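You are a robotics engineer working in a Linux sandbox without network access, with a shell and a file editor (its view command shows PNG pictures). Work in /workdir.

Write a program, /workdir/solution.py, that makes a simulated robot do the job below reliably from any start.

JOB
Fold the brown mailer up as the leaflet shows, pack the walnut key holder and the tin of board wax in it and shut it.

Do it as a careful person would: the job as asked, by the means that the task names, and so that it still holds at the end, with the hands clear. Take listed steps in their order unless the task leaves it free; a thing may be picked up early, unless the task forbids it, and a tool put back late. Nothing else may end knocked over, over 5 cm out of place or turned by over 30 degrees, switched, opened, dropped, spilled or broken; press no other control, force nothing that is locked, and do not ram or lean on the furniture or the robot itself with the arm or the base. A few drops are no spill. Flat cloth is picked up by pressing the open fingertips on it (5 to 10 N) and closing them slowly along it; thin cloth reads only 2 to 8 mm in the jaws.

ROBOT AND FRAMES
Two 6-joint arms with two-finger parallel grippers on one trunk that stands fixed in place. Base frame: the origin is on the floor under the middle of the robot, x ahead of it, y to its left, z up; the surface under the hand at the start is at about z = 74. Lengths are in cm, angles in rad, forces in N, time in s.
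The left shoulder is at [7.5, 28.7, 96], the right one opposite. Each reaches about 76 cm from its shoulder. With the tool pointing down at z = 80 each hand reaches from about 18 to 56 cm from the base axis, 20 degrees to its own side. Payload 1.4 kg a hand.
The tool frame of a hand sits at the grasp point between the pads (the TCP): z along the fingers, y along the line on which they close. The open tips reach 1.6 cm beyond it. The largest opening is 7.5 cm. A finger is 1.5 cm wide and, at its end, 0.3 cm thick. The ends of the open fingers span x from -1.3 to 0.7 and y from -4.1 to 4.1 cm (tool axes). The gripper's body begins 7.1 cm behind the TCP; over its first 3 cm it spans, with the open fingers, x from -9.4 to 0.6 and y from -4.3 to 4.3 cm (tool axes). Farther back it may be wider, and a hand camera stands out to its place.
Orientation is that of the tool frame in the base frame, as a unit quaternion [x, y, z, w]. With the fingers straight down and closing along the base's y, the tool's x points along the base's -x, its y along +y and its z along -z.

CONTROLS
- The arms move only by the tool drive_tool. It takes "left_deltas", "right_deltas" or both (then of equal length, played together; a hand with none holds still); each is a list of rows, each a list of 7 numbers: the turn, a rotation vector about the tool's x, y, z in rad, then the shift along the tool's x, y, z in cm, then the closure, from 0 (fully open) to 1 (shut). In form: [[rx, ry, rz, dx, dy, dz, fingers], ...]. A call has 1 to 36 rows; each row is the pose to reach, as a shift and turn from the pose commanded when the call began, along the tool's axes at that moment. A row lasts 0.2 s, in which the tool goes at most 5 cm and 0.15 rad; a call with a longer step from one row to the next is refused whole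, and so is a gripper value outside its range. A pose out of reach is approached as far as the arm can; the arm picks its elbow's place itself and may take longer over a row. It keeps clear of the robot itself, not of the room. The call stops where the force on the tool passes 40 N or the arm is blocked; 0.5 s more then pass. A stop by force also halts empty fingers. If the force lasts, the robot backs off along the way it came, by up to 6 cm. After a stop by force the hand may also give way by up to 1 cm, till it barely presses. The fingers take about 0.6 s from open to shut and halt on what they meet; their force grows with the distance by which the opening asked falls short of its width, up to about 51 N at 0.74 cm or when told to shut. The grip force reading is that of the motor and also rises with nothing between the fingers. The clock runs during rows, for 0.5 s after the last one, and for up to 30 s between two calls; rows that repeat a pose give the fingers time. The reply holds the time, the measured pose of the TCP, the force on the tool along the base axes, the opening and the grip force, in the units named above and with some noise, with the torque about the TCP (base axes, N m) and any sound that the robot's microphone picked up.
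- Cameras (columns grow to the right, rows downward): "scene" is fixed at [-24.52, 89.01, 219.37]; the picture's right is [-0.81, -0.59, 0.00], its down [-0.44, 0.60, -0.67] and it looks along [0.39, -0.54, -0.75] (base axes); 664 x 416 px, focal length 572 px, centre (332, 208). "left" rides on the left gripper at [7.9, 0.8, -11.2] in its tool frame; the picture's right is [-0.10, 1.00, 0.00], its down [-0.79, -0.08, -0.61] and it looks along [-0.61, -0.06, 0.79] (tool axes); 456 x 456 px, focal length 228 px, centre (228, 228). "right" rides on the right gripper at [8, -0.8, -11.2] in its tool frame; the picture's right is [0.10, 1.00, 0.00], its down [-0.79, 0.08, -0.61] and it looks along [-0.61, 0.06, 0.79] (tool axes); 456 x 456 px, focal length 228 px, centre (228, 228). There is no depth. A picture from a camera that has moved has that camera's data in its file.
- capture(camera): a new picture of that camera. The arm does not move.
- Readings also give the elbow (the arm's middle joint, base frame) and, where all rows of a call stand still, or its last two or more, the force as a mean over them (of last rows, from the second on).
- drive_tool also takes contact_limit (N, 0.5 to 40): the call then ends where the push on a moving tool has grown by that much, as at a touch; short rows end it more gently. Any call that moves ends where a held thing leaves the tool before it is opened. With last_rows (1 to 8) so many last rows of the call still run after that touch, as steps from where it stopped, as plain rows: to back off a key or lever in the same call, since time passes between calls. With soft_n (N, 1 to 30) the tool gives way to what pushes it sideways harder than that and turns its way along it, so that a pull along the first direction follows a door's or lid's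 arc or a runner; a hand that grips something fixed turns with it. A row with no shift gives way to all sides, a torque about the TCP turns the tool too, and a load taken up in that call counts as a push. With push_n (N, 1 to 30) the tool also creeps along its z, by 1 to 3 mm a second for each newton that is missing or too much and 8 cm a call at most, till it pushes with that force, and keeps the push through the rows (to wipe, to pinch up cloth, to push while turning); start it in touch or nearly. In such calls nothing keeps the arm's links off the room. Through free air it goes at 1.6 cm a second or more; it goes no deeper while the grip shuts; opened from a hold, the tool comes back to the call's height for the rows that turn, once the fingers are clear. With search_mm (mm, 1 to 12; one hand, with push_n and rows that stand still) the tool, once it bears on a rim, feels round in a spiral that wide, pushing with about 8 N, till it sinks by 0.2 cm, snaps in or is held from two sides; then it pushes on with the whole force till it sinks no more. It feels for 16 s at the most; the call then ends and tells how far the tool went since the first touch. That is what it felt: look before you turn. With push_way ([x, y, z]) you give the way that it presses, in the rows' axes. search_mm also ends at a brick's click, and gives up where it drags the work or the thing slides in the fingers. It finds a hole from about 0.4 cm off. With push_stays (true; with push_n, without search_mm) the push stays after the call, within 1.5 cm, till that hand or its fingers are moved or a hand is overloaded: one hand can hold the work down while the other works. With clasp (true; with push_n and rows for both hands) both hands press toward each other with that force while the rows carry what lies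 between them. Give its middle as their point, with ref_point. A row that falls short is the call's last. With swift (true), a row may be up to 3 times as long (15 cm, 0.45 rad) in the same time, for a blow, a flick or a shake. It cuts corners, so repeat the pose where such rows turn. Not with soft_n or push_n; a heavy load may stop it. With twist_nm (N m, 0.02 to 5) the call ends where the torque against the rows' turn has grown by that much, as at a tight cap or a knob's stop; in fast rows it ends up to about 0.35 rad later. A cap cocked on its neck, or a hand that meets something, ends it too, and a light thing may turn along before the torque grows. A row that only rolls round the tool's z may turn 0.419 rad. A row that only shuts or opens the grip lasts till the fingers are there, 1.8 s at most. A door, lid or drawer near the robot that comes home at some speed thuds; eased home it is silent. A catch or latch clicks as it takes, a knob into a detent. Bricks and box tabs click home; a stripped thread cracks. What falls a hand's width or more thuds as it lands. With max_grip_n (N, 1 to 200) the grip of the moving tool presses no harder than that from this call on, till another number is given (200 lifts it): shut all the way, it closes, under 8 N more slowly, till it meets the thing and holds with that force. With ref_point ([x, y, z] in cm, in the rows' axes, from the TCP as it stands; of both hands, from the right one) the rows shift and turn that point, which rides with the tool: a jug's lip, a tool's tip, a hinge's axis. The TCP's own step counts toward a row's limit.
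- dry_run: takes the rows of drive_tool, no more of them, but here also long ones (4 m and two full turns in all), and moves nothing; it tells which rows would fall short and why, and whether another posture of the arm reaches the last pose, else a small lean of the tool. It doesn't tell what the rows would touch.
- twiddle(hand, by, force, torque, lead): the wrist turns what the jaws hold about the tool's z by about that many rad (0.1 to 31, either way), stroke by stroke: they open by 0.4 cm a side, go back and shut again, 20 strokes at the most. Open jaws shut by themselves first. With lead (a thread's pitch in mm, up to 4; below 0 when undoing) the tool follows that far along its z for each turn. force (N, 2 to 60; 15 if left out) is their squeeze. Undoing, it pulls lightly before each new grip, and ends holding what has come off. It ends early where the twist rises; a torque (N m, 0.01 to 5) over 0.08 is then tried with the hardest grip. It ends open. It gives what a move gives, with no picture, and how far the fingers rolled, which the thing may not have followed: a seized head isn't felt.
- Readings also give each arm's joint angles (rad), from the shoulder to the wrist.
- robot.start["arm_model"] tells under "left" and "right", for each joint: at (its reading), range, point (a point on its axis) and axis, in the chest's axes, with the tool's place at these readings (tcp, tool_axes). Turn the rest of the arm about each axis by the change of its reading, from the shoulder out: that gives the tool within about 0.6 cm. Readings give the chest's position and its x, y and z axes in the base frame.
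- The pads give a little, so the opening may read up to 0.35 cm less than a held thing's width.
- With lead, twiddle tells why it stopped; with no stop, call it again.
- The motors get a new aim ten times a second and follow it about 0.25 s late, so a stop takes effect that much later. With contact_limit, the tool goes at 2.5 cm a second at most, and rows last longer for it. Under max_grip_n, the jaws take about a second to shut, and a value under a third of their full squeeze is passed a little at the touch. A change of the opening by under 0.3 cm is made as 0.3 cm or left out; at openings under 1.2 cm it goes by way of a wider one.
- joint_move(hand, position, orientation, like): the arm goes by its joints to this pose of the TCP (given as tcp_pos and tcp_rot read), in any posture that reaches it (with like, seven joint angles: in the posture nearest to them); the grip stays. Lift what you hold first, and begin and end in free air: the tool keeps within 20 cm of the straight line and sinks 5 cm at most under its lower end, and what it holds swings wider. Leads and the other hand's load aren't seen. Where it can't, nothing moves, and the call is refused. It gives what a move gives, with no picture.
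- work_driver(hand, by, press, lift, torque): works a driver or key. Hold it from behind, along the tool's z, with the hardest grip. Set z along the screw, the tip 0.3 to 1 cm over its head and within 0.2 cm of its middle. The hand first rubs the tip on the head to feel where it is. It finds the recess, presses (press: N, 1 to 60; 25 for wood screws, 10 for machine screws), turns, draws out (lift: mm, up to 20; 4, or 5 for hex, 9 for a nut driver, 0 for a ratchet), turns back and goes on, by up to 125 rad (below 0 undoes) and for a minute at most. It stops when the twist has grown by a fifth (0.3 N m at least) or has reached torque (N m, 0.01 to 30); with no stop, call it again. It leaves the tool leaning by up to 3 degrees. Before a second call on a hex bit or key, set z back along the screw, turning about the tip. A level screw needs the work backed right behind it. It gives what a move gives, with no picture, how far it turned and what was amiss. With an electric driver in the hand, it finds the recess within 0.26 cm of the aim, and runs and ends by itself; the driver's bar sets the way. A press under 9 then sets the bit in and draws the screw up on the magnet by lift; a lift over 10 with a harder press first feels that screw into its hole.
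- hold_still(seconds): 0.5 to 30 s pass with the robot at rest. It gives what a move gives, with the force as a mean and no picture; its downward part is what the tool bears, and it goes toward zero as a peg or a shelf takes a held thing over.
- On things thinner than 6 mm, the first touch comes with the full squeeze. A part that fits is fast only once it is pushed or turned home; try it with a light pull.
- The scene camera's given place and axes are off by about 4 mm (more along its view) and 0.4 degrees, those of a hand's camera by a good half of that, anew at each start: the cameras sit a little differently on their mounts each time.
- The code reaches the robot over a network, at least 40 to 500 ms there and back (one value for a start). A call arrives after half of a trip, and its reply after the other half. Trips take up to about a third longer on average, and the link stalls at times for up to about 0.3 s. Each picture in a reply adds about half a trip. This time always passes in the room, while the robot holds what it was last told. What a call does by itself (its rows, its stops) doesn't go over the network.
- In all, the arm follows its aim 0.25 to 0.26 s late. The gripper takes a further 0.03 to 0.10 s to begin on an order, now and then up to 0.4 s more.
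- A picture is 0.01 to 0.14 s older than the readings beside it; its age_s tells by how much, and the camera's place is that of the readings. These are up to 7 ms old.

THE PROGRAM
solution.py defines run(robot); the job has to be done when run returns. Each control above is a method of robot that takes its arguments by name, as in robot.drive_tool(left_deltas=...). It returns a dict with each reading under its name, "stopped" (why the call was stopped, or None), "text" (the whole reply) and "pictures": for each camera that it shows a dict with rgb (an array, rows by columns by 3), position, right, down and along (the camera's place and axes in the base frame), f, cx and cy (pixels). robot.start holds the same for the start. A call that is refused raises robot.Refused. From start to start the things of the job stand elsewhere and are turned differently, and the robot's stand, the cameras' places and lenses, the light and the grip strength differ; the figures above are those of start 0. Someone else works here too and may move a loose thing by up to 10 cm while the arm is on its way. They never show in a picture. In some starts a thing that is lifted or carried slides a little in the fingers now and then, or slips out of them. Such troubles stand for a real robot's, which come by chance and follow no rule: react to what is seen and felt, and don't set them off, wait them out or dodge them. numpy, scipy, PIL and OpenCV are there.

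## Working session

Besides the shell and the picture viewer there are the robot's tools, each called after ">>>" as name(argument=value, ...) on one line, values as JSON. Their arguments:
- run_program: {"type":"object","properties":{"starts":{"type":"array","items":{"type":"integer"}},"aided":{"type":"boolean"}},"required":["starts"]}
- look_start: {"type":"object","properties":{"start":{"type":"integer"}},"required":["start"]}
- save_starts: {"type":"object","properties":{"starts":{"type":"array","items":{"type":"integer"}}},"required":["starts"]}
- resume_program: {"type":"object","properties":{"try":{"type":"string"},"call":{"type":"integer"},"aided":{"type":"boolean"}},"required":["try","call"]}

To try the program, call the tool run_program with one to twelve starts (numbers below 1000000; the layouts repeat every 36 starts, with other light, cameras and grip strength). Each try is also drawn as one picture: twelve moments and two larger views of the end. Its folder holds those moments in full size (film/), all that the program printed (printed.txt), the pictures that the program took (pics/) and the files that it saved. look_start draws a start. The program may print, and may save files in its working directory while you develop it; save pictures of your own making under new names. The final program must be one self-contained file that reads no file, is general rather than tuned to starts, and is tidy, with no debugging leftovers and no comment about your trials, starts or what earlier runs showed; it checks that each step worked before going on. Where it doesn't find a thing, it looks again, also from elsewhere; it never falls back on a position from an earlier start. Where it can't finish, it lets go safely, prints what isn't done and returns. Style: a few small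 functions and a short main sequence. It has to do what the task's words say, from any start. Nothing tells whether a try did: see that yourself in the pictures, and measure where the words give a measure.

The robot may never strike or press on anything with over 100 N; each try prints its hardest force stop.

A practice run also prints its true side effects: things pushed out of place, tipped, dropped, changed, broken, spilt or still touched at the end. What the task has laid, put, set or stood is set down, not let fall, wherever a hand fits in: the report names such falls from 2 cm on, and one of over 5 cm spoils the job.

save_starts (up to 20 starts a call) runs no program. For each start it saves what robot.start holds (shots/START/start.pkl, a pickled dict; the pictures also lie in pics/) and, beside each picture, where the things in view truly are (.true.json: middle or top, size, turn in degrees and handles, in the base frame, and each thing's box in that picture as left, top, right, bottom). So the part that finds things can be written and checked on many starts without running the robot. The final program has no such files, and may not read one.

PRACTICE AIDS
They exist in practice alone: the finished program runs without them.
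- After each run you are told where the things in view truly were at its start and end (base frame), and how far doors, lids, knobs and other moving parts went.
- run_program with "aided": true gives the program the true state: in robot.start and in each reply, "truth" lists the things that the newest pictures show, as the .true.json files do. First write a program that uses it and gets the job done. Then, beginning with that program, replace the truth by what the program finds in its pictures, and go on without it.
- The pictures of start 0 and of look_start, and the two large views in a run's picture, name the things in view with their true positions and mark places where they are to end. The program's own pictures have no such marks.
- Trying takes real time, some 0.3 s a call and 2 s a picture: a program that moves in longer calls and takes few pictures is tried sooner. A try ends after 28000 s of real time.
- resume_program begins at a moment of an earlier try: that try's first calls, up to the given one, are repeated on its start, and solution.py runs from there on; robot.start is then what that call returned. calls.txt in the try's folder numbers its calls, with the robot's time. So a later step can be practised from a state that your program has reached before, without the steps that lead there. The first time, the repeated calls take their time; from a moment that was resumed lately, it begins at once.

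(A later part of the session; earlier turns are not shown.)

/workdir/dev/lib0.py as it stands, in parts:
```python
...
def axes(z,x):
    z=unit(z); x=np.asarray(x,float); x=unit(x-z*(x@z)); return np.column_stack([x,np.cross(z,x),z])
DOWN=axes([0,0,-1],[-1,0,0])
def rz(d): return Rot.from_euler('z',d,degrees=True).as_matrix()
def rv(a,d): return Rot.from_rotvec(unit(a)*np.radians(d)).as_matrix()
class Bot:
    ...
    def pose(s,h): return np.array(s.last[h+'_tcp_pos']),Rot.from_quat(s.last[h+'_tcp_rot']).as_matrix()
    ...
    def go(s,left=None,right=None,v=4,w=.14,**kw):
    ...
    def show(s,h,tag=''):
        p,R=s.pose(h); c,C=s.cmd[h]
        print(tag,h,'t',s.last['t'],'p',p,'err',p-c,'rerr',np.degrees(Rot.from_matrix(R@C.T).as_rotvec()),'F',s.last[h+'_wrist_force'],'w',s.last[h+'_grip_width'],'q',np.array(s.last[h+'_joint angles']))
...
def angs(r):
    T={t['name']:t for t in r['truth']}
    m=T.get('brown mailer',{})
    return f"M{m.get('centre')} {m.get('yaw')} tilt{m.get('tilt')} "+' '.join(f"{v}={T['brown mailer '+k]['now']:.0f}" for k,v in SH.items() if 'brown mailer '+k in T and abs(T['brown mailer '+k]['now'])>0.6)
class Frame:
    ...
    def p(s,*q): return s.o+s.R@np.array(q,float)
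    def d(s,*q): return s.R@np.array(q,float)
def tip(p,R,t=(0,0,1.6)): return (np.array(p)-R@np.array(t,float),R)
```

View /workdir/view/a.png

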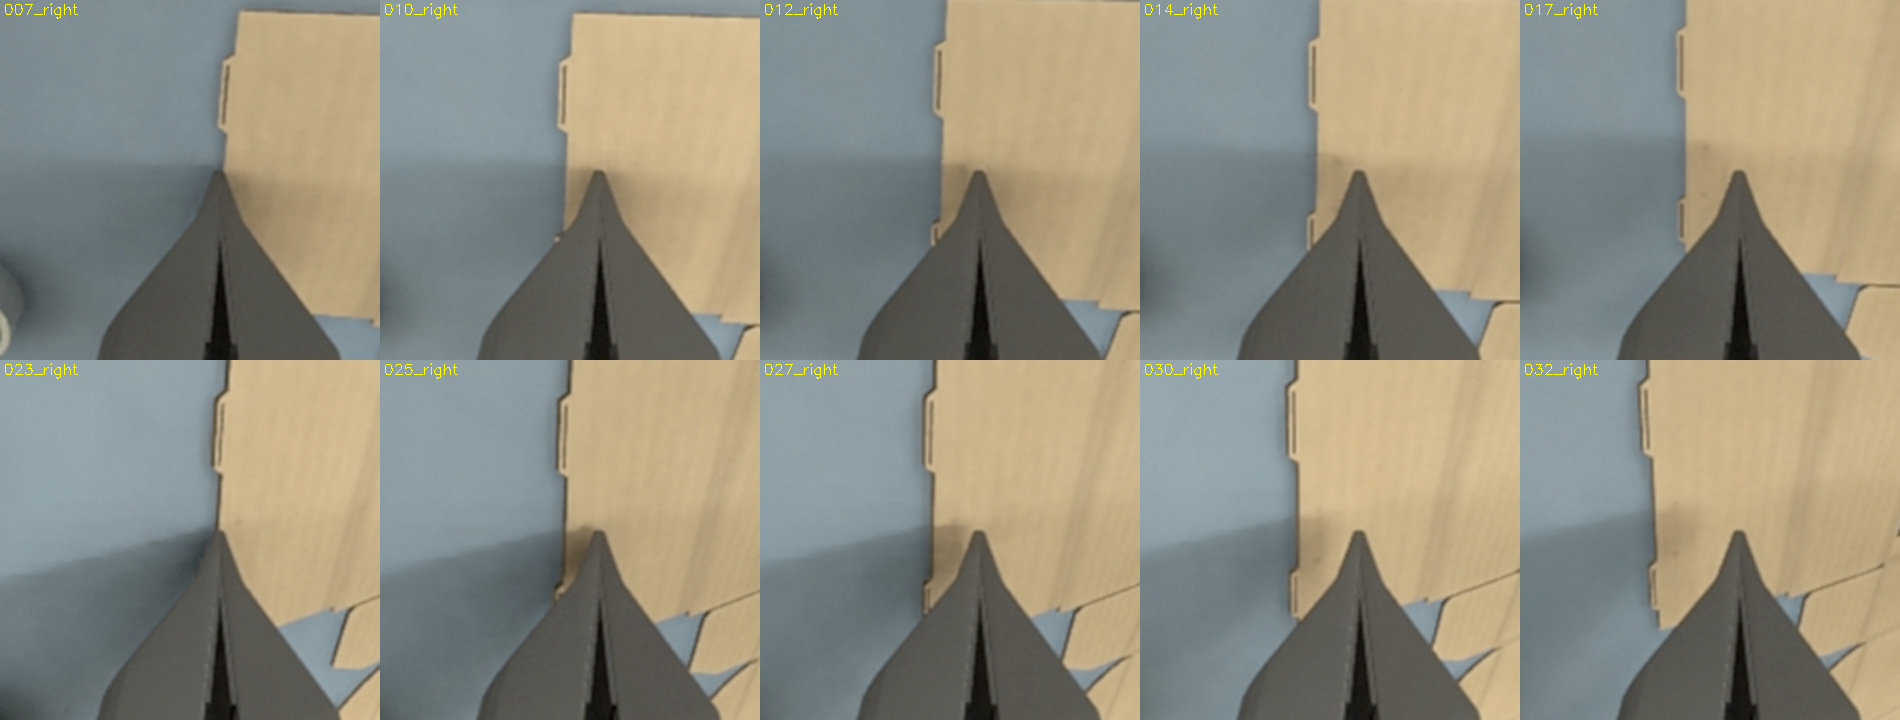

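```bash
cd /workdir; cat dev/lib0.py > solution.py; cat >> solution.py <<'E'
def run(robot):
    b=Bot(robot); M=Frame(robot.start)
    def look(tag,t,h='right',cam='right'):
        r=robot.capture(camera=cam); p,R=b.pose(h)
        print(tag,'tip',M.R.T@(p+R@t-M.o),'F',(M.R.T@b.last[h+'_wrist_force']).round(1),angs(r)[30:])
    RL=axes(M.d(.3,0,-1),M.d(0,-1,0))
    b.go(left=[tip(M.p(-5,0,15),RL)+(1,),tip(M.p(-5,0,2),RL)+(1,)],right=[tip(M.p(25,0,15),DOWN)+(1,)])
    b.go(left=[tip(M.p(-5,0,-2.2),RL)],v=1)
    for name,RR,g,t in (('pad15',axes(M.d(-.27,0,-1),M.d(0,-1,0)),0,(0,-3.75,1.6)),('pad45',axes(M.d(-1,0,-1),M.d(0,-1,0)),0,(0,-3.75,1.6)),('edge20',axes(M.d(-.36,0,-1),M.d(-1,0,0)),1,(.6,0,1.6))):
        b.go(right=[tip(M.p(25,0,5),RR,t)+(g,),tip(M.p(25,0,1.5),RR,t)])
        b.go(right=[tip(M.p(25,0,-.4),RR,t)],v=.5)
        b.go(right=[tip(M.p(21.5,0,-.3),RR,t)],v=.5); look(name,t)
        for z in (.4,.8,1.3,2.5):
            b.go(right=[tip(M.p(21.5-z*z/12,0,z),RR,t)],v=.2); look(f'z{z}',t)
        b.go(right=[tip(M.p(26,0,3),RR,t)])
E
```

```text
(no output)
```

>>> run_program(starts=[15], aided=true)

```text
start 15: the program ran to its end; ended at 51 s after 41 calls; force stops 0; side effects: order box is still touched; picture: runs/009_start15/film.png
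truly, at the start (base frame, cm): brown mailer middle [34.7, 0.8, 74.1], turned -89.0 degrees; walnut key holder middle [31.0, 39.1, 74.9], turned -78.0 degrees; brown mailer inside top [35.1, 0.8, 74.3], turned -89.0 degrees; tin of board wax middle [40.9, -32.3, 74.9], turned 20.0 degrees; brown mailer left wall top middle [34.5, 17.3, 74.1], turned to 0.0 degrees (shut 90.0, open 0.0); brown mailer left inner wall middle [34.5, 20.7, 74.1], turned to 0.0 degrees (shut 90.0, open 0.0); brown mailer left outer wall middle [34.5, 13.8, 74.1], turned to -0.0 degrees (shut 90.0, open 0.0); brown mailer left back ear middle [43.5, 13.0, 74.1], turned to 0.0 degrees (shut 90.0, open 0.0); brown mailer left front ear middle [25.6, 12.8, 74.1], turned to -0.0 degrees (shut 90.0, open 0.0); brown mailer right outer wall middle [34.8, -12.2, 74.1], turned to -0.0 degrees (shut 90.0, open 0.0); brown mailer right front ear middle [25.9, -11.4, 74.1], turned to -0.0 degrees (shut 90.0, open 0.0); brown mailer right wall top middle [34.8, -15.7, 74.1], turned to 0.0 degrees (shut 90.0, open 0.0); brown mailer right inner wall middle [34.9, -19.1, 74.1], turned to 0.0 degrees (shut 90.0, open 0.0); brown mailer left lid wing middle [52.6, 12.0, 74.1], turned to 0.0 degrees (shut 90.0, open 0.0); brown mailer right back ear middle [43.7, -11.2, 74.1], turned to 0.0 degrees (shut 90.0, open 0.0); brown mailer back wall middle [43.7, 0.9, 74.1], turned to -0.0 degrees (shut 90.0, open 0.0)
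truly, at the end (base frame, cm): brown mailer middle [34.7, 0.8, 74.1], turned -89.0 degrees; walnut key holder middle [31.0, 39.1, 74.9], turned -78.0 degrees; brown mailer inside top [35.1, 0.8, 74.3], turned -89.0 degrees; tin of board wax middle [40.9, -32.3, 74.9], turned 20.0 degrees; brown mailer left outer wall middle [34.5, 13.8, 74.1], turned to 0.0 degrees (shut 90.0, open 0.0); brown mailer right inner wall middle [34.9, -19.2, 74.2], turned to 0.0 degrees (shut 90.0, open 0.0); brown mailer left back ear middle [43.5, 13.0, 74.2], turned to 0.0 degrees (shut 90.0, open 0.0); brown mailer left wall top middle [34.5, 17.2, 74.2], turned to -0.0 degrees (shut 90.0, open 0.0); brown mailer back wall middle [43.7, 0.8, 74.1], turned to 0.0 degrees (shut 90.0, open 0.0); brown mailer left front ear middle [25.6, 12.8, 74.2], turned to 0.0 degrees (shut 90.0, open 0.0); brown mailer front wall middle [25.6, 0.7, 74.2], turned to 0.0 degrees (shut 90.0, open 0.0); brown mailer right wall top middle [34.8, -15.7, 74.2], turned to -0.0 degrees (shut 90.0, open 0.0); brown mailer left inner wall middle [34.5, 20.7, 74.1], turned to -0.0 degrees (shut 90.0, open 0.0); brown mailer right outer wall middle [34.8, -12.2, 74.2], turned to 0.0 degrees (shut 90.0, open 0.0); brown mailer right back ear middle [43.7, -11.3, 74.2], turned to 0.0 degrees (shut 90.0, open 0.0); brown mailer left lid wing middle [52.6, 12.0, 74.2], turned to 0.0 degrees (shut 90.0, open 0.0)
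truly, parts that move: brown mailer left wall top turns from 90 (shut) to 0 (open) degrees: 0 at the start, 0 to 0 on the way, -0 at the end; brown mailer left inner wall turns from 90 (shut) to 0 (open) degrees: 0 at the start, 0 to 0 on the way, -0 at the end; brown mailer left outer wall turns from 90 (shut) to 0 (open) degrees: -0 at the start, -0 to -0 on the way, 0 at the end; brown mailer left back ear turns from 90 (shut) to 0 (open) degrees: 0 at the start, 0 to 0 on the way, 0 at the end; brown mailer left front ear turns from 90 (shut) to 0 (open) degrees: -0 at the start, -0 to -0 on the way, 0 at the end; brown mailer right outer wall turns from 90 (shut) to 0 (open) degrees: -0 at the start, -0 to 4.5 on the way, 0 at the end; brown mailer right front ear turns from 90 (shut) to 0 (open) degrees: -0 at the start, -0 to -0 on the way, 0 at the end; brown mailer right wall top turns from 90 (shut) to 0 (open) degrees: 0 at the start, -0.1 to 4.2 on the way, -0 at the end
pad15 tip [22.82 -0.09 -0.06] F [ 4.1 -0.9  1. ]  
z0.4 tip [22.82 -0.1   0.04] F [ 3.4 -1.6  0.2]  
z0.8 tip [22.83 -0.12  0.07] F [ 3.5  0.3 -1.2]  
z1.3 tip [22.82 -0.1   0.53] F [ 4.3 -0.1 -1.7]  Ro=2
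z2.5 tip [22.7  -0.1   1.71] F [ 4.   0.4 -1.7]  Ro=4 Rt=3 Ri=3
pad45 tip [22.71  0.59 -0.21] F [ 6.6 -0.4  4.1]  Ri=1
z0.4 tip [22.71  0.55 -0.16] F [ 5.7  3.6 -0.4]  Ri=1
z0.8 tip [22.7   0.51  0.09] F [ 4.2  3.  -1.1]  Ro=1 Ri=1
z1.3 tip [22.69  0.51  0.35] F [ 5.3  2.1 -0.5]  Ro=2 Rt=1 Ri=1
z2.5 tip [22.55  0.54  1.44] F [ 6.3  1.  -1. ]  Ro=4 Rt=4 Ri=4
edge20 tip [22.28  0.75 -0.  ] F [1.3 1.5 1.6]  
z0.4 tip [22.26  0.66  0.04] F [ 2.5  1.4 -0.4]  
z0.8 tip [21.92  0.24  0.2 ] F [ 0.7  1.3 -1.1]  
z1.3 tip [21.7   0.17  0.78] F [ 1.4  2.3 -2. ]  
z2.5 tip [21.39  0.04  1.92] F [ 1.2  1.6 -0.9]
```

```bash
cd /workdir; python3 dev/mp.py 009 right -r 1: -c 5 -k 90,110,340,290 -s 1.5 -g .7
```

```text
15
```

View /workdir/view/a.png

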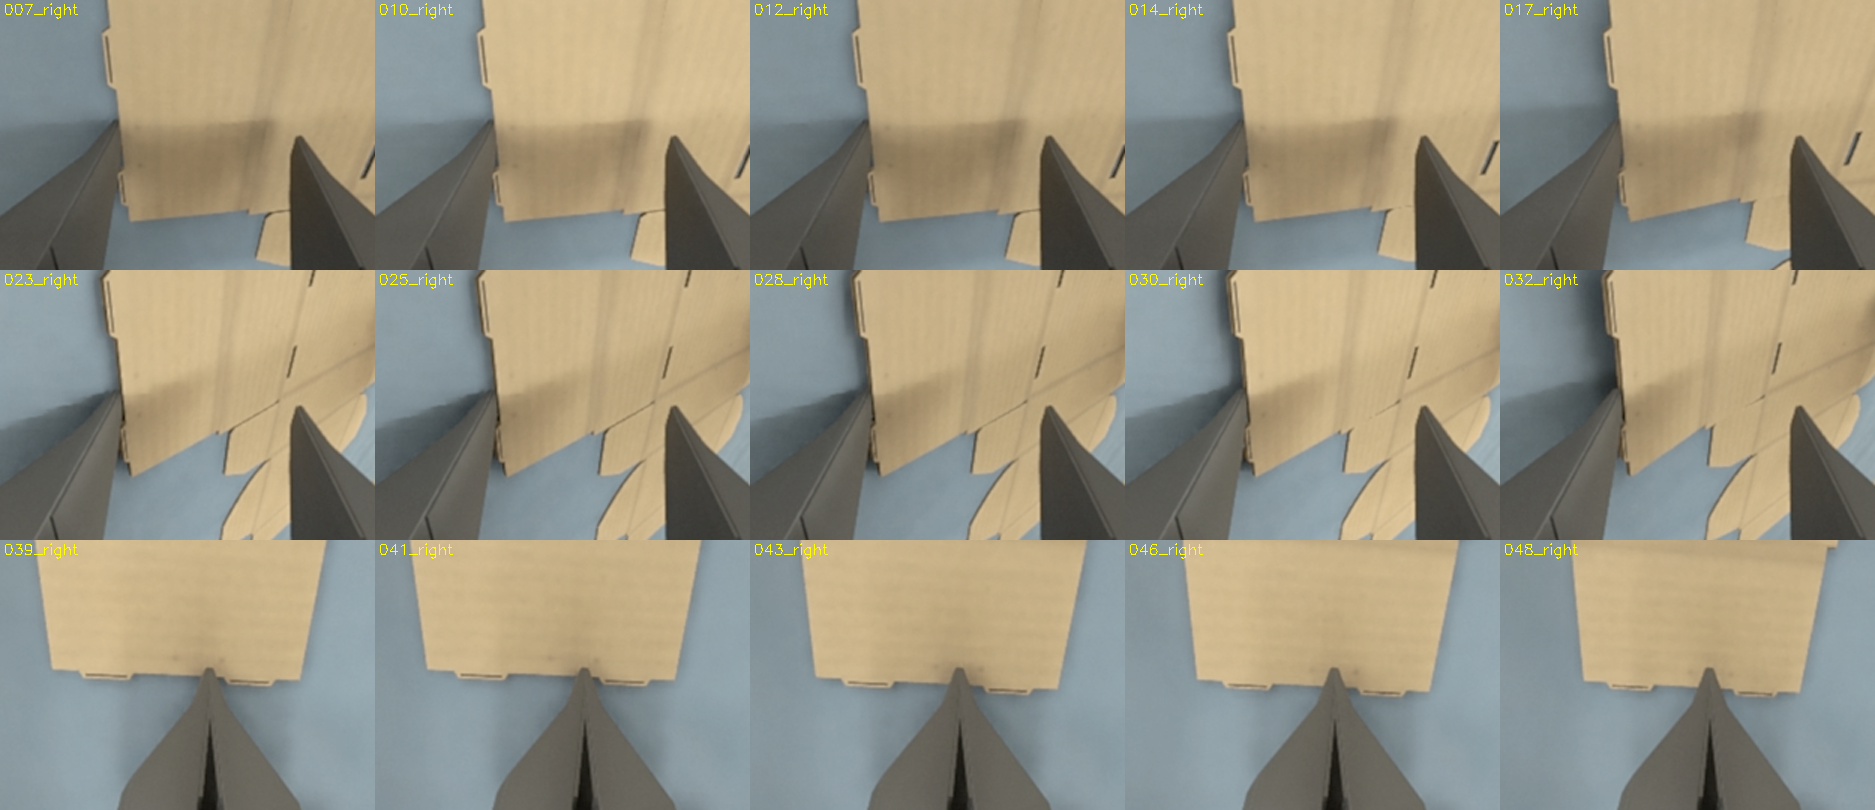

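```bash
cd /workdir; cat dev/lib0.py > solution.py; cat >> solution.py <<'E'
def run(robot):
    b=Bot(robot); M=Frame(robot.start)
    def look(tag,t,h='right',cam='right'):
        r=robot.capture(camera=cam); p,R=b.pose(h)
        print(tag,'tip',M.R.T@(p+R@t-M.o),'F',(M.R.T@b.last[h+'_wrist_force']).round(1),angs(r))
    RL=axes(M.d(.3,0,-1),M.d(0,-1,0))
    b.go(left=[tip(M.p(-7,3,15),RL)+(1,),tip(M.p(-7,3,2),RL)+(1,)],right=[tip(M.p(25,0,15),DOWN)+(1,)])
    b.go(left=[tip(M.p(-7,3,-2.2),RL)],v=1)
    # right lid wing would be far; use the front wall
    RR=axes(M.d(0,.6,-1),M.d(1,0,0)); t=(0,-3.75,1.6)
    if (M.R.T@RR[:,1])[1]<0: t=(0,3.75,1.6)
    u=5
    b.go(right=[tip(M.p(u,-14,8),RR,t)+(0,),tip(M.p(u,-14,1.5),RR,t)])
    b.go(right=[tip(M.p(u,-14,-.4),RR,t)],v=.5)
    b.go(right=[tip(M.p(u,-10.9,-.3),RR,t)],v=.5); look('in',t)
    b.go(right=[tip(M.p(u,-5.9-5*np.cos(a),5*np.sin(a)+.3),RR,t) for a in np.radians(np.arange(0,50,5))],v=.3); look('up',t)
    for v in (-8,-7,-6,-5,-4,-3,-2):
        b.go(right=[tip(M.p(u,v,3),RR,t)],v=.7); look(f'v{v}',t)
        b.go(right=[tip(M.p(u,v-4,3),RR,t)],v=1); look(f'  rel',t)
    robot.hold_still(seconds=10); look('10s',t)
    robot.hold_still(seconds=30); look('40s',t)
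E
```

```text
(no output)
```

>>> run_program(starts=[9], aided=true)

```text
start 9: the program ran to its end; ended at 86 s after 40 calls; force stops 0; side effects: none; picture: runs/010_start9/film.png
truly, at the start (base frame, cm): brown mailer middle [44.8, 1.3, 74.1], turned -76.0 degrees; walnut key holder middle [42.8, 35.0, 74.9], turned 156.0 degrees; brown mailer inside top [45.2, 1.4, 74.3], turned -76.0 degrees; tin of board wax middle [42.3, -29.7, 74.9], turned 151.0 degrees; brown mailer left front ear middle [33.3, 10.9, 74.1], turned to -0.0 degrees (shut 90.0, open 0.0); brown mailer right front ear middle [39.1, -12.6, 74.1], turned to -0.0 degrees (shut 90.0, open 0.0); brown mailer left outer wall middle [41.7, 13.9, 74.1], turned to -0.0 degrees (shut 90.0, open 0.0); brown mailer left wall top middle [40.9, 17.3, 74.1], turned to 0.0 degrees (shut 90.0, open 0.0); brown mailer left inner wall middle [40.1, 20.6, 74.1], turned to 0.0 degrees (shut 90.0, open 0.0); brown mailer front wall middle [36.1, -0.9, 74.1], turned to 0.0 degrees (shut 90.0, open 0.0); brown mailer right outer wall middle [48.0, -11.3, 74.1], turned to -0.0 degrees (shut 90.0, open 0.0); brown mailer right wall top middle [48.8, -14.7, 74.1], turned to 0.0 degrees (shut 90.0, open 0.0); brown mailer left back ear middle [50.6, 15.2, 74.1], turned to 0.0 degrees (shut 90.0, open 0.0); brown mailer right inner wall middle [49.6, -18.1, 74.1], turned to 0.0 degrees (shut 90.0, open 0.0); brown mailer back wall middle [53.6, 3.5, 74.1], turned to -0.0 degrees (shut 90.0, open 0.0); brown mailer right back ear middle [56.4, -8.3, 74.1], turned to 0.0 degrees (shut 90.0, open 0.0)
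truly, at the end (base frame, cm): brown mailer middle [44.8, 1.3, 74.1], turned -76.0 degrees; walnut key holder middle [42.8, 35.0, 74.9], turned 156.0 degrees; brown mailer inside top [45.2, 1.4, 74.3], turned -76.0 degrees; tin of board wax middle [42.3, -29.7, 74.9], turned 151.0 degrees; brown mailer left outer wall middle [41.7, 13.9, 74.1], turned to -0.0 degrees (shut 90.0, open 0.0); brown mailer front wall middle [36.1, -0.9, 74.1], turned to 0.0 degrees (shut 90.0, open 0.0); brown mailer left back ear middle [50.6, 15.2, 74.1], turned to 0.0 degrees (shut 90.0, open 0.0); brown mailer right front ear middle [39.1, -12.6, 74.1], turned to -0.0 degrees (shut 90.0, open 0.0); brown mailer right outer wall middle [48.0, -11.3, 74.1], turned to -0.0 degrees (shut 90.0, open 0.0); brown mailer left wall top middle [40.9, 17.3, 74.1], turned to 0.0 degrees (shut 90.0, open 0.0); brown mailer back wall middle [53.6, 3.5, 74.1], turned to -0.0 degrees (shut 90.0, open 0.0); brown mailer right wall top middle [48.8, -14.7, 74.1], turned to 0.0 degrees (shut 90.0, open 0.0); brown mailer left inner wall middle [40.1, 20.6, 74.1], turned to 0.0 degrees (shut 90.0, open 0.0); brown mailer left front ear middle [33.3, 10.9, 74.1], turned to -0.0 degrees (shut 90.0, open 0.0); brown mailer right back ear middle [56.4, -8.3, 74.1], turned to 0.0 degrees (shut 90.0, open 0.0); brown mailer right inner wall middle [49.6, -18.1, 74.1], turned to 0.0 degrees (shut 90.0, open 0.0)
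truly, parts that move: brown mailer left front ear turns from 90 (shut) to 0 (open) degrees: -0 at the start, -0 to -0 on the way, -0 at the end; brown mailer right front ear turns from 90 (shut) to 0 (open) degrees: -0 at the start, -0 to -0 on the way, -0 at the end; brown mailer left outer wall turns from 90 (shut) to 0 (open) degrees: -0 at the start, -0 to -0 on the way, -0 at the end; brown mailer left wall top turns from 90 (shut) to 0 (open) degrees: 0 at the start, 0 to 0 on the way, 0 at the end; brown mailer left inner wall turns from 90 (shut) to 0 (open) degrees: 0 at the start, 0 to 0 on the way, 0 at the end; brown mailer front wall turns from 90 (shut) to 0 (open) degrees: 0 at the start, 0 to 0 on the way, 0 at the end; brown mailer right outer wall turns from 90 (shut) to 0 (open) degrees: -0 at the start, -0 to -0 on the way, -0 at the end; brown mailer right wall top turns from 90 (shut) to 0 (open) degrees: 0 at the start, 0 to 0 on the way, 0 at the end
in tip [  4.74 -13.95   0.34] F [ -1.2 -12.7  15.7] M[44.8, 1.3, 74.1] -76.0 tilt0 
up tip [  4.6  -10.28   3.  ] F [ 0.7 -0.1 -0.5] M[44.8, 1.3, 74.1] -76.0 tilt0 
v-8 tip [ 4.89 -8.71  3.06] F [ 1.7 -2.9 -0.4] M[44.8, 1.3, 74.1] -76.0 tilt0 
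  rel tip [  5.   -12.47   2.39] F [-1.5  1.2 -0.8] M[44.8, 1.3, 74.1] -76.0 tilt0 
v-7 tip [ 4.72 -7.44  3.09] F [ 0.8 -2.4  0.7] M[44.8, 1.3, 74.1] -76.0 tilt0 
  rel tip [  5.   -11.55   2.42] F [-1.8  2.4 -1. ] M[44.8, 1.3, 74.1] -76.0 tilt0 
v-6 tip [ 4.72 -6.32  3.2 ] F [ 2.3 -4.2  0.4] M[44.8, 1.3, 74.1] -76.0 tilt0 
  rel tip [  4.8  -10.41   2.37] F [-1.4  2.4  0. ] M[44.8, 1.3, 74.1] -76.0 tilt0 
v-5 tip [ 4.6  -5.27  3.4 ] F [ 0.1 -1.3  1.5] M[44.8, 1.3, 74.1] -76.0 tilt0 
  rel tip [ 5.02 -9.56  2.38] F [-1.3  4.  -1.8] M[44.8, 1.3, 74.1] -76.0 tilt0 
v-4 tip [ 4.74 -4.32  3.33] F [ 2.1 -4.1  0.9] M[44.8, 1.3, 74.1] -76.0 tilt0 
  rel tip [ 4.9  -8.52  2.56] F [-1.7  3.3  0.8] M[44.8, 1.3, 74.1] -76.0 tilt0 
v-3 tip [ 4.7  -3.44  3.42] F [ 1.7 -4.1 -0.2] M[44.8, 1.3, 74.1] -76.0 tilt0 
  rel tip [ 5.06 -7.67  2.37] F [-1.5  3.  -0.9] M[44.8, 1.3, 74.1] -76.0 tilt0 
v-2 tip [ 4.84 -2.29  3.38] F [ 1.2 -3.2 -0.1] M[44.8, 1.3, 74.1] -76.0 tilt0 
  rel tip [ 5.06 -6.46  2.48] F [-1.5  2.3 -1. ] M[44.8, 1.3, 74.1] -76.0 tilt0 
10s tip [ 5.06 -6.46  2.48] F [-1.5  2.3 -1. ] M[44.8, 1.3, 74.1] -76.0 tilt0 
40s tip [ 5.06 -6.46  2.48] F [-1.5  2.3 -1. ] M[44.8, 1.3, 74.1] -76.0 tilt0
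```

```bash
cd /workdir; python3 dev/mp.py 010 right -r 1: -c 6 -s .7 -g .7
```

```text
18
```

View /workdir/view/a.png

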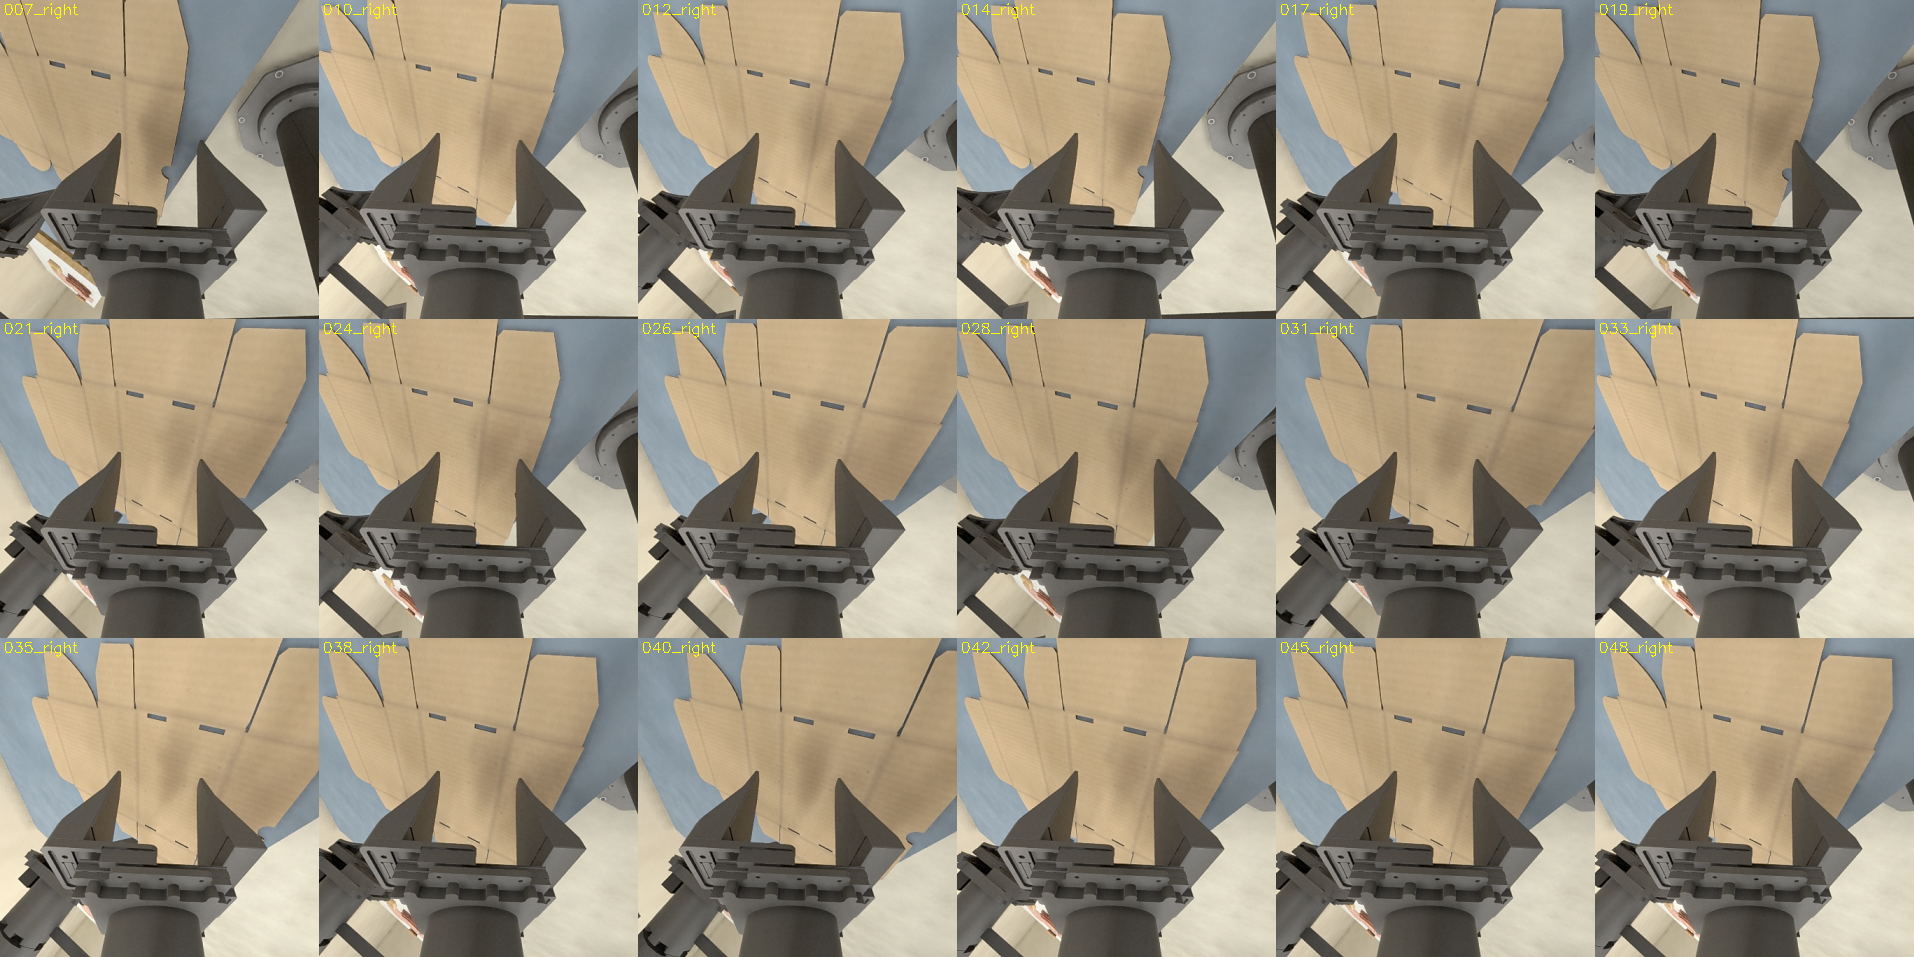

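```bash
cd /workdir; cat dev/lib0.py > solution.py; cat >> solution.py <<'E'
def run(robot):
    b=Bot(robot); M=Frame(robot.start)
    def look(tag,t,h='right',cam='right'):
        r=robot.capture(camera=cam); p,R=b.pose(h)
        print(tag,'tip',M.R.T@(p+R@t-M.o),'F',(M.R.T@b.last[h+'_wrist_force']).round(1),angs(r))
    RL=axes(M.d(.3,0,-1),M.d(0,-1,0))
    b.go(left=[tip(M.p(-7,3,15),RL)+(1,),tip(M.p(-7,3,2),RL)+(1,)],right=[tip(M.p(25,0,15),DOWN)+(1,)])
    b.go(left=[tip(M.p(-7,3,-2.2),RL)],v=1)
    RR=axes(M.d(0,.25,-1),M.d(1,0,0)); t=(0,-3.75,1.6)
    if (M.R.T@RR[:,1])[1]<0: t=(0,3.75,1.6)
    u=5
    b.go(right=[tip(M.p(u,-12.8,8),RR,t)+(0,),tip(M.p(u,-12.8,1.5),RR,t)])
    b.go(right=[tip(M.p(u,-12.8,-.2),RR,t)],v=.5); look('dn',t)
    b.go(right=[tip(M.p(u,-10.9,.2),RR,t)],v=.5); look('in',t)
    b.go(right=[tip(M.p(u,-5.9-5*np.cos(a),5*np.sin(a)+.3),RR,t) for a in np.radians(np.arange(0,50,5))],v=.3); look('up',t)
    RR=axes(M.d(0,.8,-1),M.d(1,0,0))
    for v in (-8,-7,-6,-5,-4,-3,-2):
        b.go(right=[tip(M.p(u,v,3),RR,t)],v=.7); look(f'v{v}',t)
        b.go(right=[tip(M.p(u,v-4,2),RR,t)],v=1); look(f'  rel',t)
    robot.hold_still(seconds=10); look('10s',t)
    robot.hold_still(seconds=30); look('40s',t)
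E
```

```text
(no output)
```

>>> run_program(starts=[9], aided=true)

```text
start 9: the program ran to its end; ended at 87 s after 41 calls; force stops 0; side effects: none; picture: runs/011_start9/film.png
truly, at the start (base frame, cm): brown mailer middle [44.8, 1.3, 74.1], turned -76.0 degrees; walnut key holder middle [42.8, 35.0, 74.9], turned 156.0 degrees; brown mailer inside top [45.2, 1.4, 74.3], turned -76.0 degrees; tin of board wax middle [42.3, -29.7, 74.9], turned 151.0 degrees; brown mailer left front ear middle [33.3, 10.9, 74.1], turned to -0.0 degrees (shut 90.0, open 0.0); brown mailer right front ear middle [39.1, -12.6, 74.1], turned to -0.0 degrees (shut 90.0, open 0.0); brown mailer left outer wall middle [41.7, 13.9, 74.1], turned to -0.0 degrees (shut 90.0, open 0.0); brown mailer left wall top middle [40.9, 17.3, 74.1], turned to 0.0 degrees (shut 90.0, open 0.0); brown mailer left inner wall middle [40.1, 20.6, 74.1], turned to 0.0 degrees (shut 90.0, open 0.0); brown mailer front wall middle [36.1, -0.9, 74.1], turned to 0.0 degrees (shut 90.0, open 0.0); brown mailer right outer wall middle [48.0, -11.3, 74.1], turned to -0.0 degrees (shut 90.0, open 0.0); brown mailer right wall top middle [48.8, -14.7, 74.1], turned to 0.0 degrees (shut 90.0, open 0.0); brown mailer left back ear middle [50.6, 15.2, 74.1], turned to 0.0 degrees (shut 90.0, open 0.0); brown mailer right inner wall middle [49.6, -18.1, 74.1], turned to 0.0 degrees (shut 90.0, open 0.0); brown mailer back wall middle [53.6, 3.5, 74.1], turned to -0.0 degrees (shut 90.0, open 0.0); brown mailer right back ear middle [56.4, -8.3, 74.1], turned to 0.0 degrees (shut 90.0, open 0.0)
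truly, at the end (base frame, cm): brown mailer middle [45.2, 1.3, 74.2], turned -76.0 degrees; walnut key holder middle [42.8, 35.0, 74.9], turned 156.0 degrees; brown mailer inside top [45.6, 1.4, 74.3], turned -76.0 degrees; tin of board wax middle [42.3, -29.7, 74.9], turned 151.0 degrees; brown mailer front wall middle [36.4, -0.9, 74.2], turned to 0.0 degrees (shut 90.0, open 0.0); brown mailer left outer wall middle [41.9, 13.9, 74.2], turned to 0.0 degrees (shut 90.0, open 0.0); brown mailer right front ear middle [39.5, -12.6, 74.2], turned to 0.0 degrees (shut 90.0, open 0.0); brown mailer left back ear middle [50.8, 15.3, 74.2], turned to 0.0 degrees (shut 90.0, open 0.0); brown mailer right outer wall middle [48.4, -11.3, 74.2], turned to 0.0 degrees (shut 90.0, open 0.0); brown mailer left wall top middle [41.1, 17.3, 74.2], turned to -0.0 degrees (shut 90.0, open 0.0); brown mailer back wall middle [53.9, 3.6, 74.2], turned to -0.0 degrees (shut 90.0, open 0.0); brown mailer right wall top middle [49.3, -14.7, 74.2], turned to -0.0 degrees (shut 90.0, open 0.0); brown mailer left inner wall middle [40.2, 20.6, 74.2], turned to -0.0 degrees (shut 90.0, open 0.0); brown mailer left front ear middle [33.5, 10.8, 74.2], turned to 0.0 degrees (shut 90.0, open 0.0); brown mailer right inner wall middle [50.1, -18.0, 74.2], turned to -0.0 degrees (shut 90.0, open 0.0); brown mailer right back ear middle [56.8, -8.2, 74.2], turned to 0.0 degrees (shut 90.0, open 0.0)
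truly, parts that move: brown mailer left front ear turns from 90 (shut) to 0 (open) degrees: -0 at the start, -0 to -0 on the way, 0 at the end; brown mailer right front ear turns from 90 (shut) to 0 (open) degrees: -0 at the start, -0 to -0 on the way, 0 at the end; brown mailer left outer wall turns from 90 (shut) to 0 (open) degrees: -0 at the start, -0 to -0 on the way, 0 at the end; brown mailer left wall top turns from 90 (shut) to 0 (open) degrees: 0 at the start, 0 to 0 on the way, -0 at the end; brown mailer left inner wall turns from 90 (shut) to 0 (open) degrees: 0 at the start, 0 to 0 on the way, -0 at the end; brown mailer front wall turns from 90 (shut) to 0 (open) degrees: 0 at the start, 0 to 0 on the way, 0 at the end; brown mailer right outer wall turns from 90 (shut) to 0 (open) degrees: -0 at the start, -0 to -0 on the way, 0 at the end; brown mailer right wall top turns from 90 (shut) to 0 (open) degrees: 0 at the start, 0 to 0 on the way, -0 at the end
dn tip [  4.51 -12.91   0.27] F [-0.2  0.5  2.7] M[44.8, 1.3, 74.1] -76.0 tilt0 
in tip [  4.65 -11.45   0.43] F [ 0.9 -1.2  0.2] M[45.2, 1.3, 74.2] -76.0 tilt0 
up tip [  4.81 -10.27   3.01] F [ 0.7 -0.3 -0.4] M[45.2, 1.3, 74.2] -76.0 tilt0 
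v-8 tip [ 4.87 -8.57  2.31] F [-0.9  1.6 -0.2] M[45.2, 1.3, 74.2] -76.0 tilt0 
  rel tip [  5.   -12.45   1.37] F [-1.9  1.9 -2.5] M[45.2, 1.3, 74.2] -76.0 tilt0 
v-7 tip [ 4.67 -7.41  3.21] F [ 2.  -3.1  1.7] M[45.2, 1.3, 74.2] -76.0 tilt0 
  rel tip [  5.07 -11.46   1.44] F [-0.4  2.6 -1.2] M[45.2, 1.3, 74.2] -76.0 tilt0 
v-6 tip [ 4.72 -6.35  3.19] F [ 0.5 -1.7  0.4] M[45.2, 1.3, 74.2] -76.0 tilt0 
  rel tip [  4.9  -10.56   1.31] F [-1.4  2.2 -0.5] M[45.2, 1.3, 74.2] -76.0 tilt0 
v-5 tip [ 4.62 -5.34  3.33] F [ 1.3 -2.2  1.3] M[45.2, 1.3, 74.2] -76.0 tilt0 
  rel tip [ 5.06 -9.59  1.32] F [ 0.2  1.6 -0.9] M[45.2, 1.3, 74.2] -76.0 tilt0 
v-4 tip [ 4.72 -4.28  3.35] F [ 1.3 -2.9  1.1] M[45.2, 1.3, 74.2] -76.0 tilt0 
  rel tip [ 4.89 -8.56  1.46] F [-1.7  2.9 -0.4] M[45.2, 1.3, 74.2] -76.0 tilt0 
v-3 tip [ 4.73 -3.44  3.38] F [ 1.8 -4.3  0.1] M[45.2, 1.3, 74.2] -76.0 tilt0 
  rel tip [ 4.99 -7.57  1.4 ] F [-1.4  2.7 -1.1] M[45.2, 1.3, 74.2] -76.0 tilt0 
v-2 tip [ 4.79 -2.31  3.46] F [ 0.8 -2.6  0.2] M[45.2, 1.3, 74.2] -76.0 tilt0 
  rel tip [ 4.91 -6.51  1.41] F [-1.4  2.  -1.2] M[45.2, 1.3, 74.2] -76.0 tilt0 
10s tip [ 4.91 -6.51  1.41] F [-1.4  2.  -1.2] M[45.2, 1.3, 74.2] -76.0 tilt0 
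40s tip [ 4.91 -6.51  1.41] F [-1.4  2.  -1.2] M[45.2, 1.3, 74.2] -76.0 tilt0
```

```bash
cd /workdir; python3 dev/mp.py 011 right -r 1: -c 7 -s .6 -g .7
```

```text
19
```

View /workdir/view/a.png

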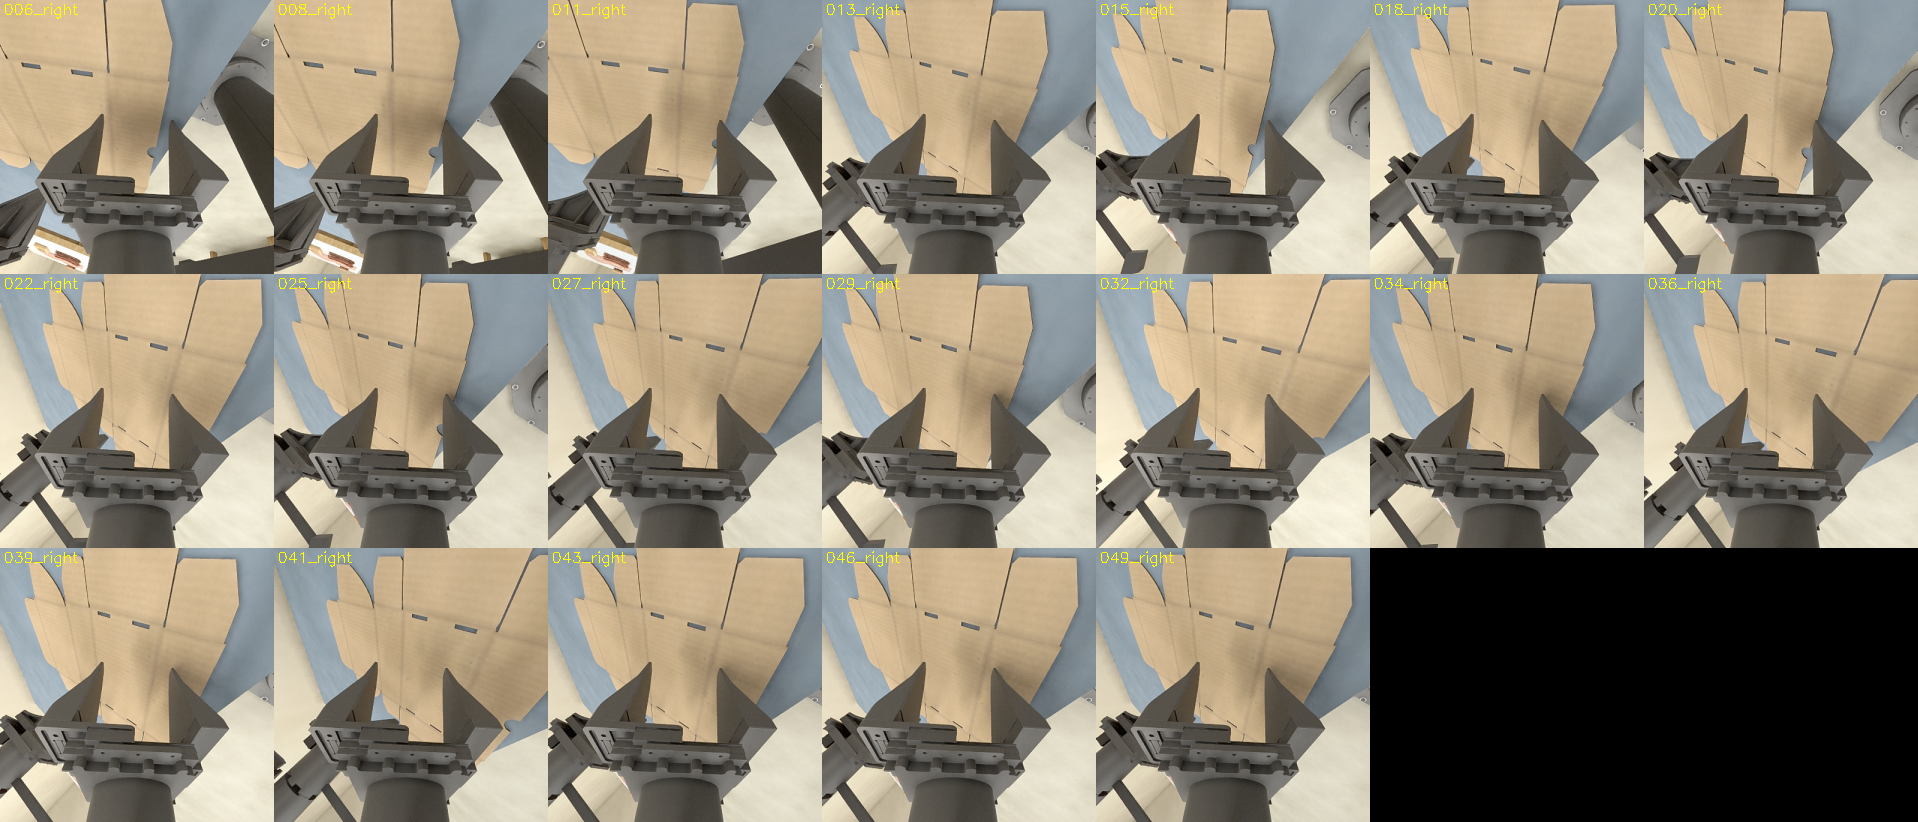

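```bash
cd /workdir; cat >> dev/lib0.py <<'E'
class Log:
    def __init__(s,robot): s.r=robot; s.start=robot.start; s.Refused=robot.Refused; s.L=[('start',{},robot.start)]
    def __getattr__(s,n):
        def f(**k):
            r=getattr(s.r,n)(**k); s.L.append((n,k,r)); return r
        return f
    def note(s,*a): s.L.append(('note',a,None))
    def save(s): pickle.dump(s.L,open('log.pkl','wb'))
E
cat dev/lib0.py > solution.py; cat >> solution.py <<'E'
def run(robot):
    robot=Log(robot); b=Bot(robot); M=Frame(robot.start)
    RL=axes(M.d(.3,0,-1),M.d(0,-1,0))
    b.go(left=[tip(M.p(-7,3,15),RL)+(1,),tip(M.p(-7,3,2),RL)+(1,)],right=[tip(M.p(25,0,15),DOWN)+(1,)]); b.show('left')
    b.go(left=[tip(M.p(-7,3,-2.2),RL)],v=1); b.show('left'); robot.capture(camera='left')
    robot.hold_still(seconds=2); 
    b.go(right=[tip(M.p(20,0,10),DOWN)]); b.show('left')
    b.go(left=[tip(M.p(-20,0,15),RL)])
    rng=np.random.default_rng(0)
    for i in range(60):
        W={}
        for h,sg in(('left',1),('right',-1)):
            p=[rng.uniform(28,50),sg*rng.uniform(14,28),rng.uniform(84,92)]
            R=rv([1,0,0],sg*-rng.uniform(-10,40))@rv([0,1,0],rng.uniform(-25,25))@rz(rng.uniform(-50,50))@DOWN
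            W[h]=[(p,R,0)]
            if i%2: W[h]=[(b.cmd[h][0]+rng.normal(size=3)*.7,rv(rng.normal(size=3),2)@b.cmd[h][1],0)]
        b.go(**W); robot.note('cmd',dict(b.cmd))
        if i%4==0:
            for h in W: robot.capture(camera=h)
    robot.save()
E
```

```text
(no output)
```

>>> run_program(starts=[9], aided=true)

```text
start 9: the program ran to its end; ended at 106 s after 96 calls; force stops 0; side effects: none; picture: runs/012_start9/film.png
truly, at the start (base frame, cm): brown mailer middle [44.8, 1.3, 74.1], turned -76.0 degrees; walnut key holder middle [42.8, 35.0, 74.9], turned 156.0 degrees; brown mailer inside top [45.2, 1.4, 74.3], turned -76.0 degrees; tin of board wax middle [42.3, -29.7, 74.9], turned 151.0 degrees; brown mailer left front ear middle [33.3, 10.9, 74.1], turned to -0.0 degrees (shut 90.0, open 0.0); brown mailer right front ear middle [39.1, -12.6, 74.1], turned to -0.0 degrees (shut 90.0, open 0.0); brown mailer left outer wall middle [41.7, 13.9, 74.1], turned to -0.0 degrees (shut 90.0, open 0.0); brown mailer left wall top middle [40.9, 17.3, 74.1], turned to 0.0 degrees (shut 90.0, open 0.0); brown mailer left inner wall middle [40.1, 20.6, 74.1], turned to 0.0 degrees (shut 90.0, open 0.0); brown mailer front wall middle [36.1, -0.9, 74.1], turned to 0.0 degrees (shut 90.0, open 0.0); brown mailer right outer wall middle [48.0, -11.3, 74.1], turned to -0.0 degrees (shut 90.0, open 0.0); brown mailer right wall top middle [48.8, -14.7, 74.1], turned to 0.0 degrees (shut 90.0, open 0.0); brown mailer left back ear middle [50.6, 15.2, 74.1], turned to 0.0 degrees (shut 90.0, open 0.0); brown mailer right inner wall middle [49.6, -18.1, 74.1], turned to 0.0 degrees (shut 90.0, open 0.0); brown mailer back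 wall middle [53.6, 3.5, 74.1], turned to -0.0 degrees (shut 90.0, open 0.0); brown mailer right back ear middle [56.4, -8.3, 74.1], turned to 0.0 degrees (shut 90.0, open 0.0)
truly, at the end (base frame, cm): brown mailer middle [44.8, 1.3, 74.1], turned -76.0 degrees; walnut key holder middle [42.8, 35.0, 74.9], turned 156.0 degrees; brown mailer inside top [45.2, 1.4, 74.3], turned -76.0 degrees; tin of board wax middle [42.3, -29.7, 74.9], turned 151.0 degrees; brown mailer left inner wall middle [40.1, 20.6, 74.1], turned to 0.0 degrees (shut 90.0, open 0.0); brown mailer left wall top middle [40.9, 17.3, 74.1], turned to 0.0 degrees (shut 90.0, open 0.0); brown mailer right front ear middle [39.1, -12.6, 74.1], turned to -0.0 degrees (shut 90.0, open 0.0); brown mailer left outer wall middle [41.7, 13.9, 74.1], turned to -0.0 degrees (shut 90.0, open 0.0); brown mailer left back ear middle [50.6, 15.2, 74.1], turned to 0.0 degrees (shut 90.0, open 0.0); brown mailer left front ear middle [33.3, 10.9, 74.1], turned to -0.0 degrees (shut 90.0, open 0.0); brown mailer front wall middle [36.1, -0.9, 74.1], turned to 0.0 degrees (shut 90.0, open 0.0); brown mailer left lid wing middle [59.7, 16.3, 74.1], turned to 0.0 degrees (shut 90.0, open 0.0); brown mailer right inner wall middle [49.6, -18.1, 74.1], turned to 0.0 degrees (shut 90.0, open 0.0); brown mailer right wall top middle [48.8, -14.7, 74.1], turned to 0.0 degrees (shut 90.0, open 0.0); brown mailer right outer wall middle [48.0, -11.3, 74.1], turned to -0.0 degrees (shut 90.0, open 0.0); brown mailer back wall middle [53.6, 3.5, 74.1], turned to -0.0 degrees (shut 90.0, open 0.0)
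truly, parts that move: brown mailer left front ear turns from 90 (shut) to 0 (open) degrees: -0 at the start, -0 to -0 on the way, -0 at the end; brown mailer right front ear turns from 90 (shut) to 0 (open) degrees: -0 at the start, -0 to -0 on the way, -0 at the end; brown mailer left outer wall turns from 90 (shut) to 0 (open) degrees: -0 at the start, -0 to -0 on the way, -0 at the end; brown mailer left wall top turns from 90 (shut) to 0 (open) degrees: 0 at the start, 0 to 0 on the way, 0 at the end; brown mailer left inner wall turns from 90 (shut) to 0 (open) degrees: 0 at the start, 0 to 0 on the way, 0 at the end; brown mailer front wall turns from 90 (shut) to 0 (open) degrees: 0 at the start, 0 to 0 on the way, 0 at the end; brown mailer right outer wall turns from 90 (shut) to 0 (open) degrees: -0 at the start, -0 to -0 on the way, -0 at the end; brown mailer right wall top turns from 90 (shut) to 0 (open) degrees: 0 at the start, 0 to 0 on the way, 0 at the end
 left t 1.8 p [46.12  9.24 84.83] err [ 0.21 -0.02  7.3 ] rerr [ 0.38 -0.98 -0.39] F [1.2, 0.5, 1.5] w 0.0 q [0.34 0.76 0.   1.34 0.87 1.34 0.59]
 left t 3.5 p [46.04  9.25 80.57] err [ 0.13 -0.01  7.24] rerr [ 0.37 -0.87 -0.4 ] F [-3.2, 1.4, 0.3] w 0.0 q [0.34 0.81 0.   1.41 0.74 1.34 0.59]
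 left t 7.4 p [46.03  9.23 80.57] err [ 0.12 -0.03  7.24] rerr [ 0.37 -0.87 -0.4 ] F [0.3, 0.4, 1.0] w 0.0 q [0.34 0.81 0.   1.41 0.74 1.34 0.59]
```

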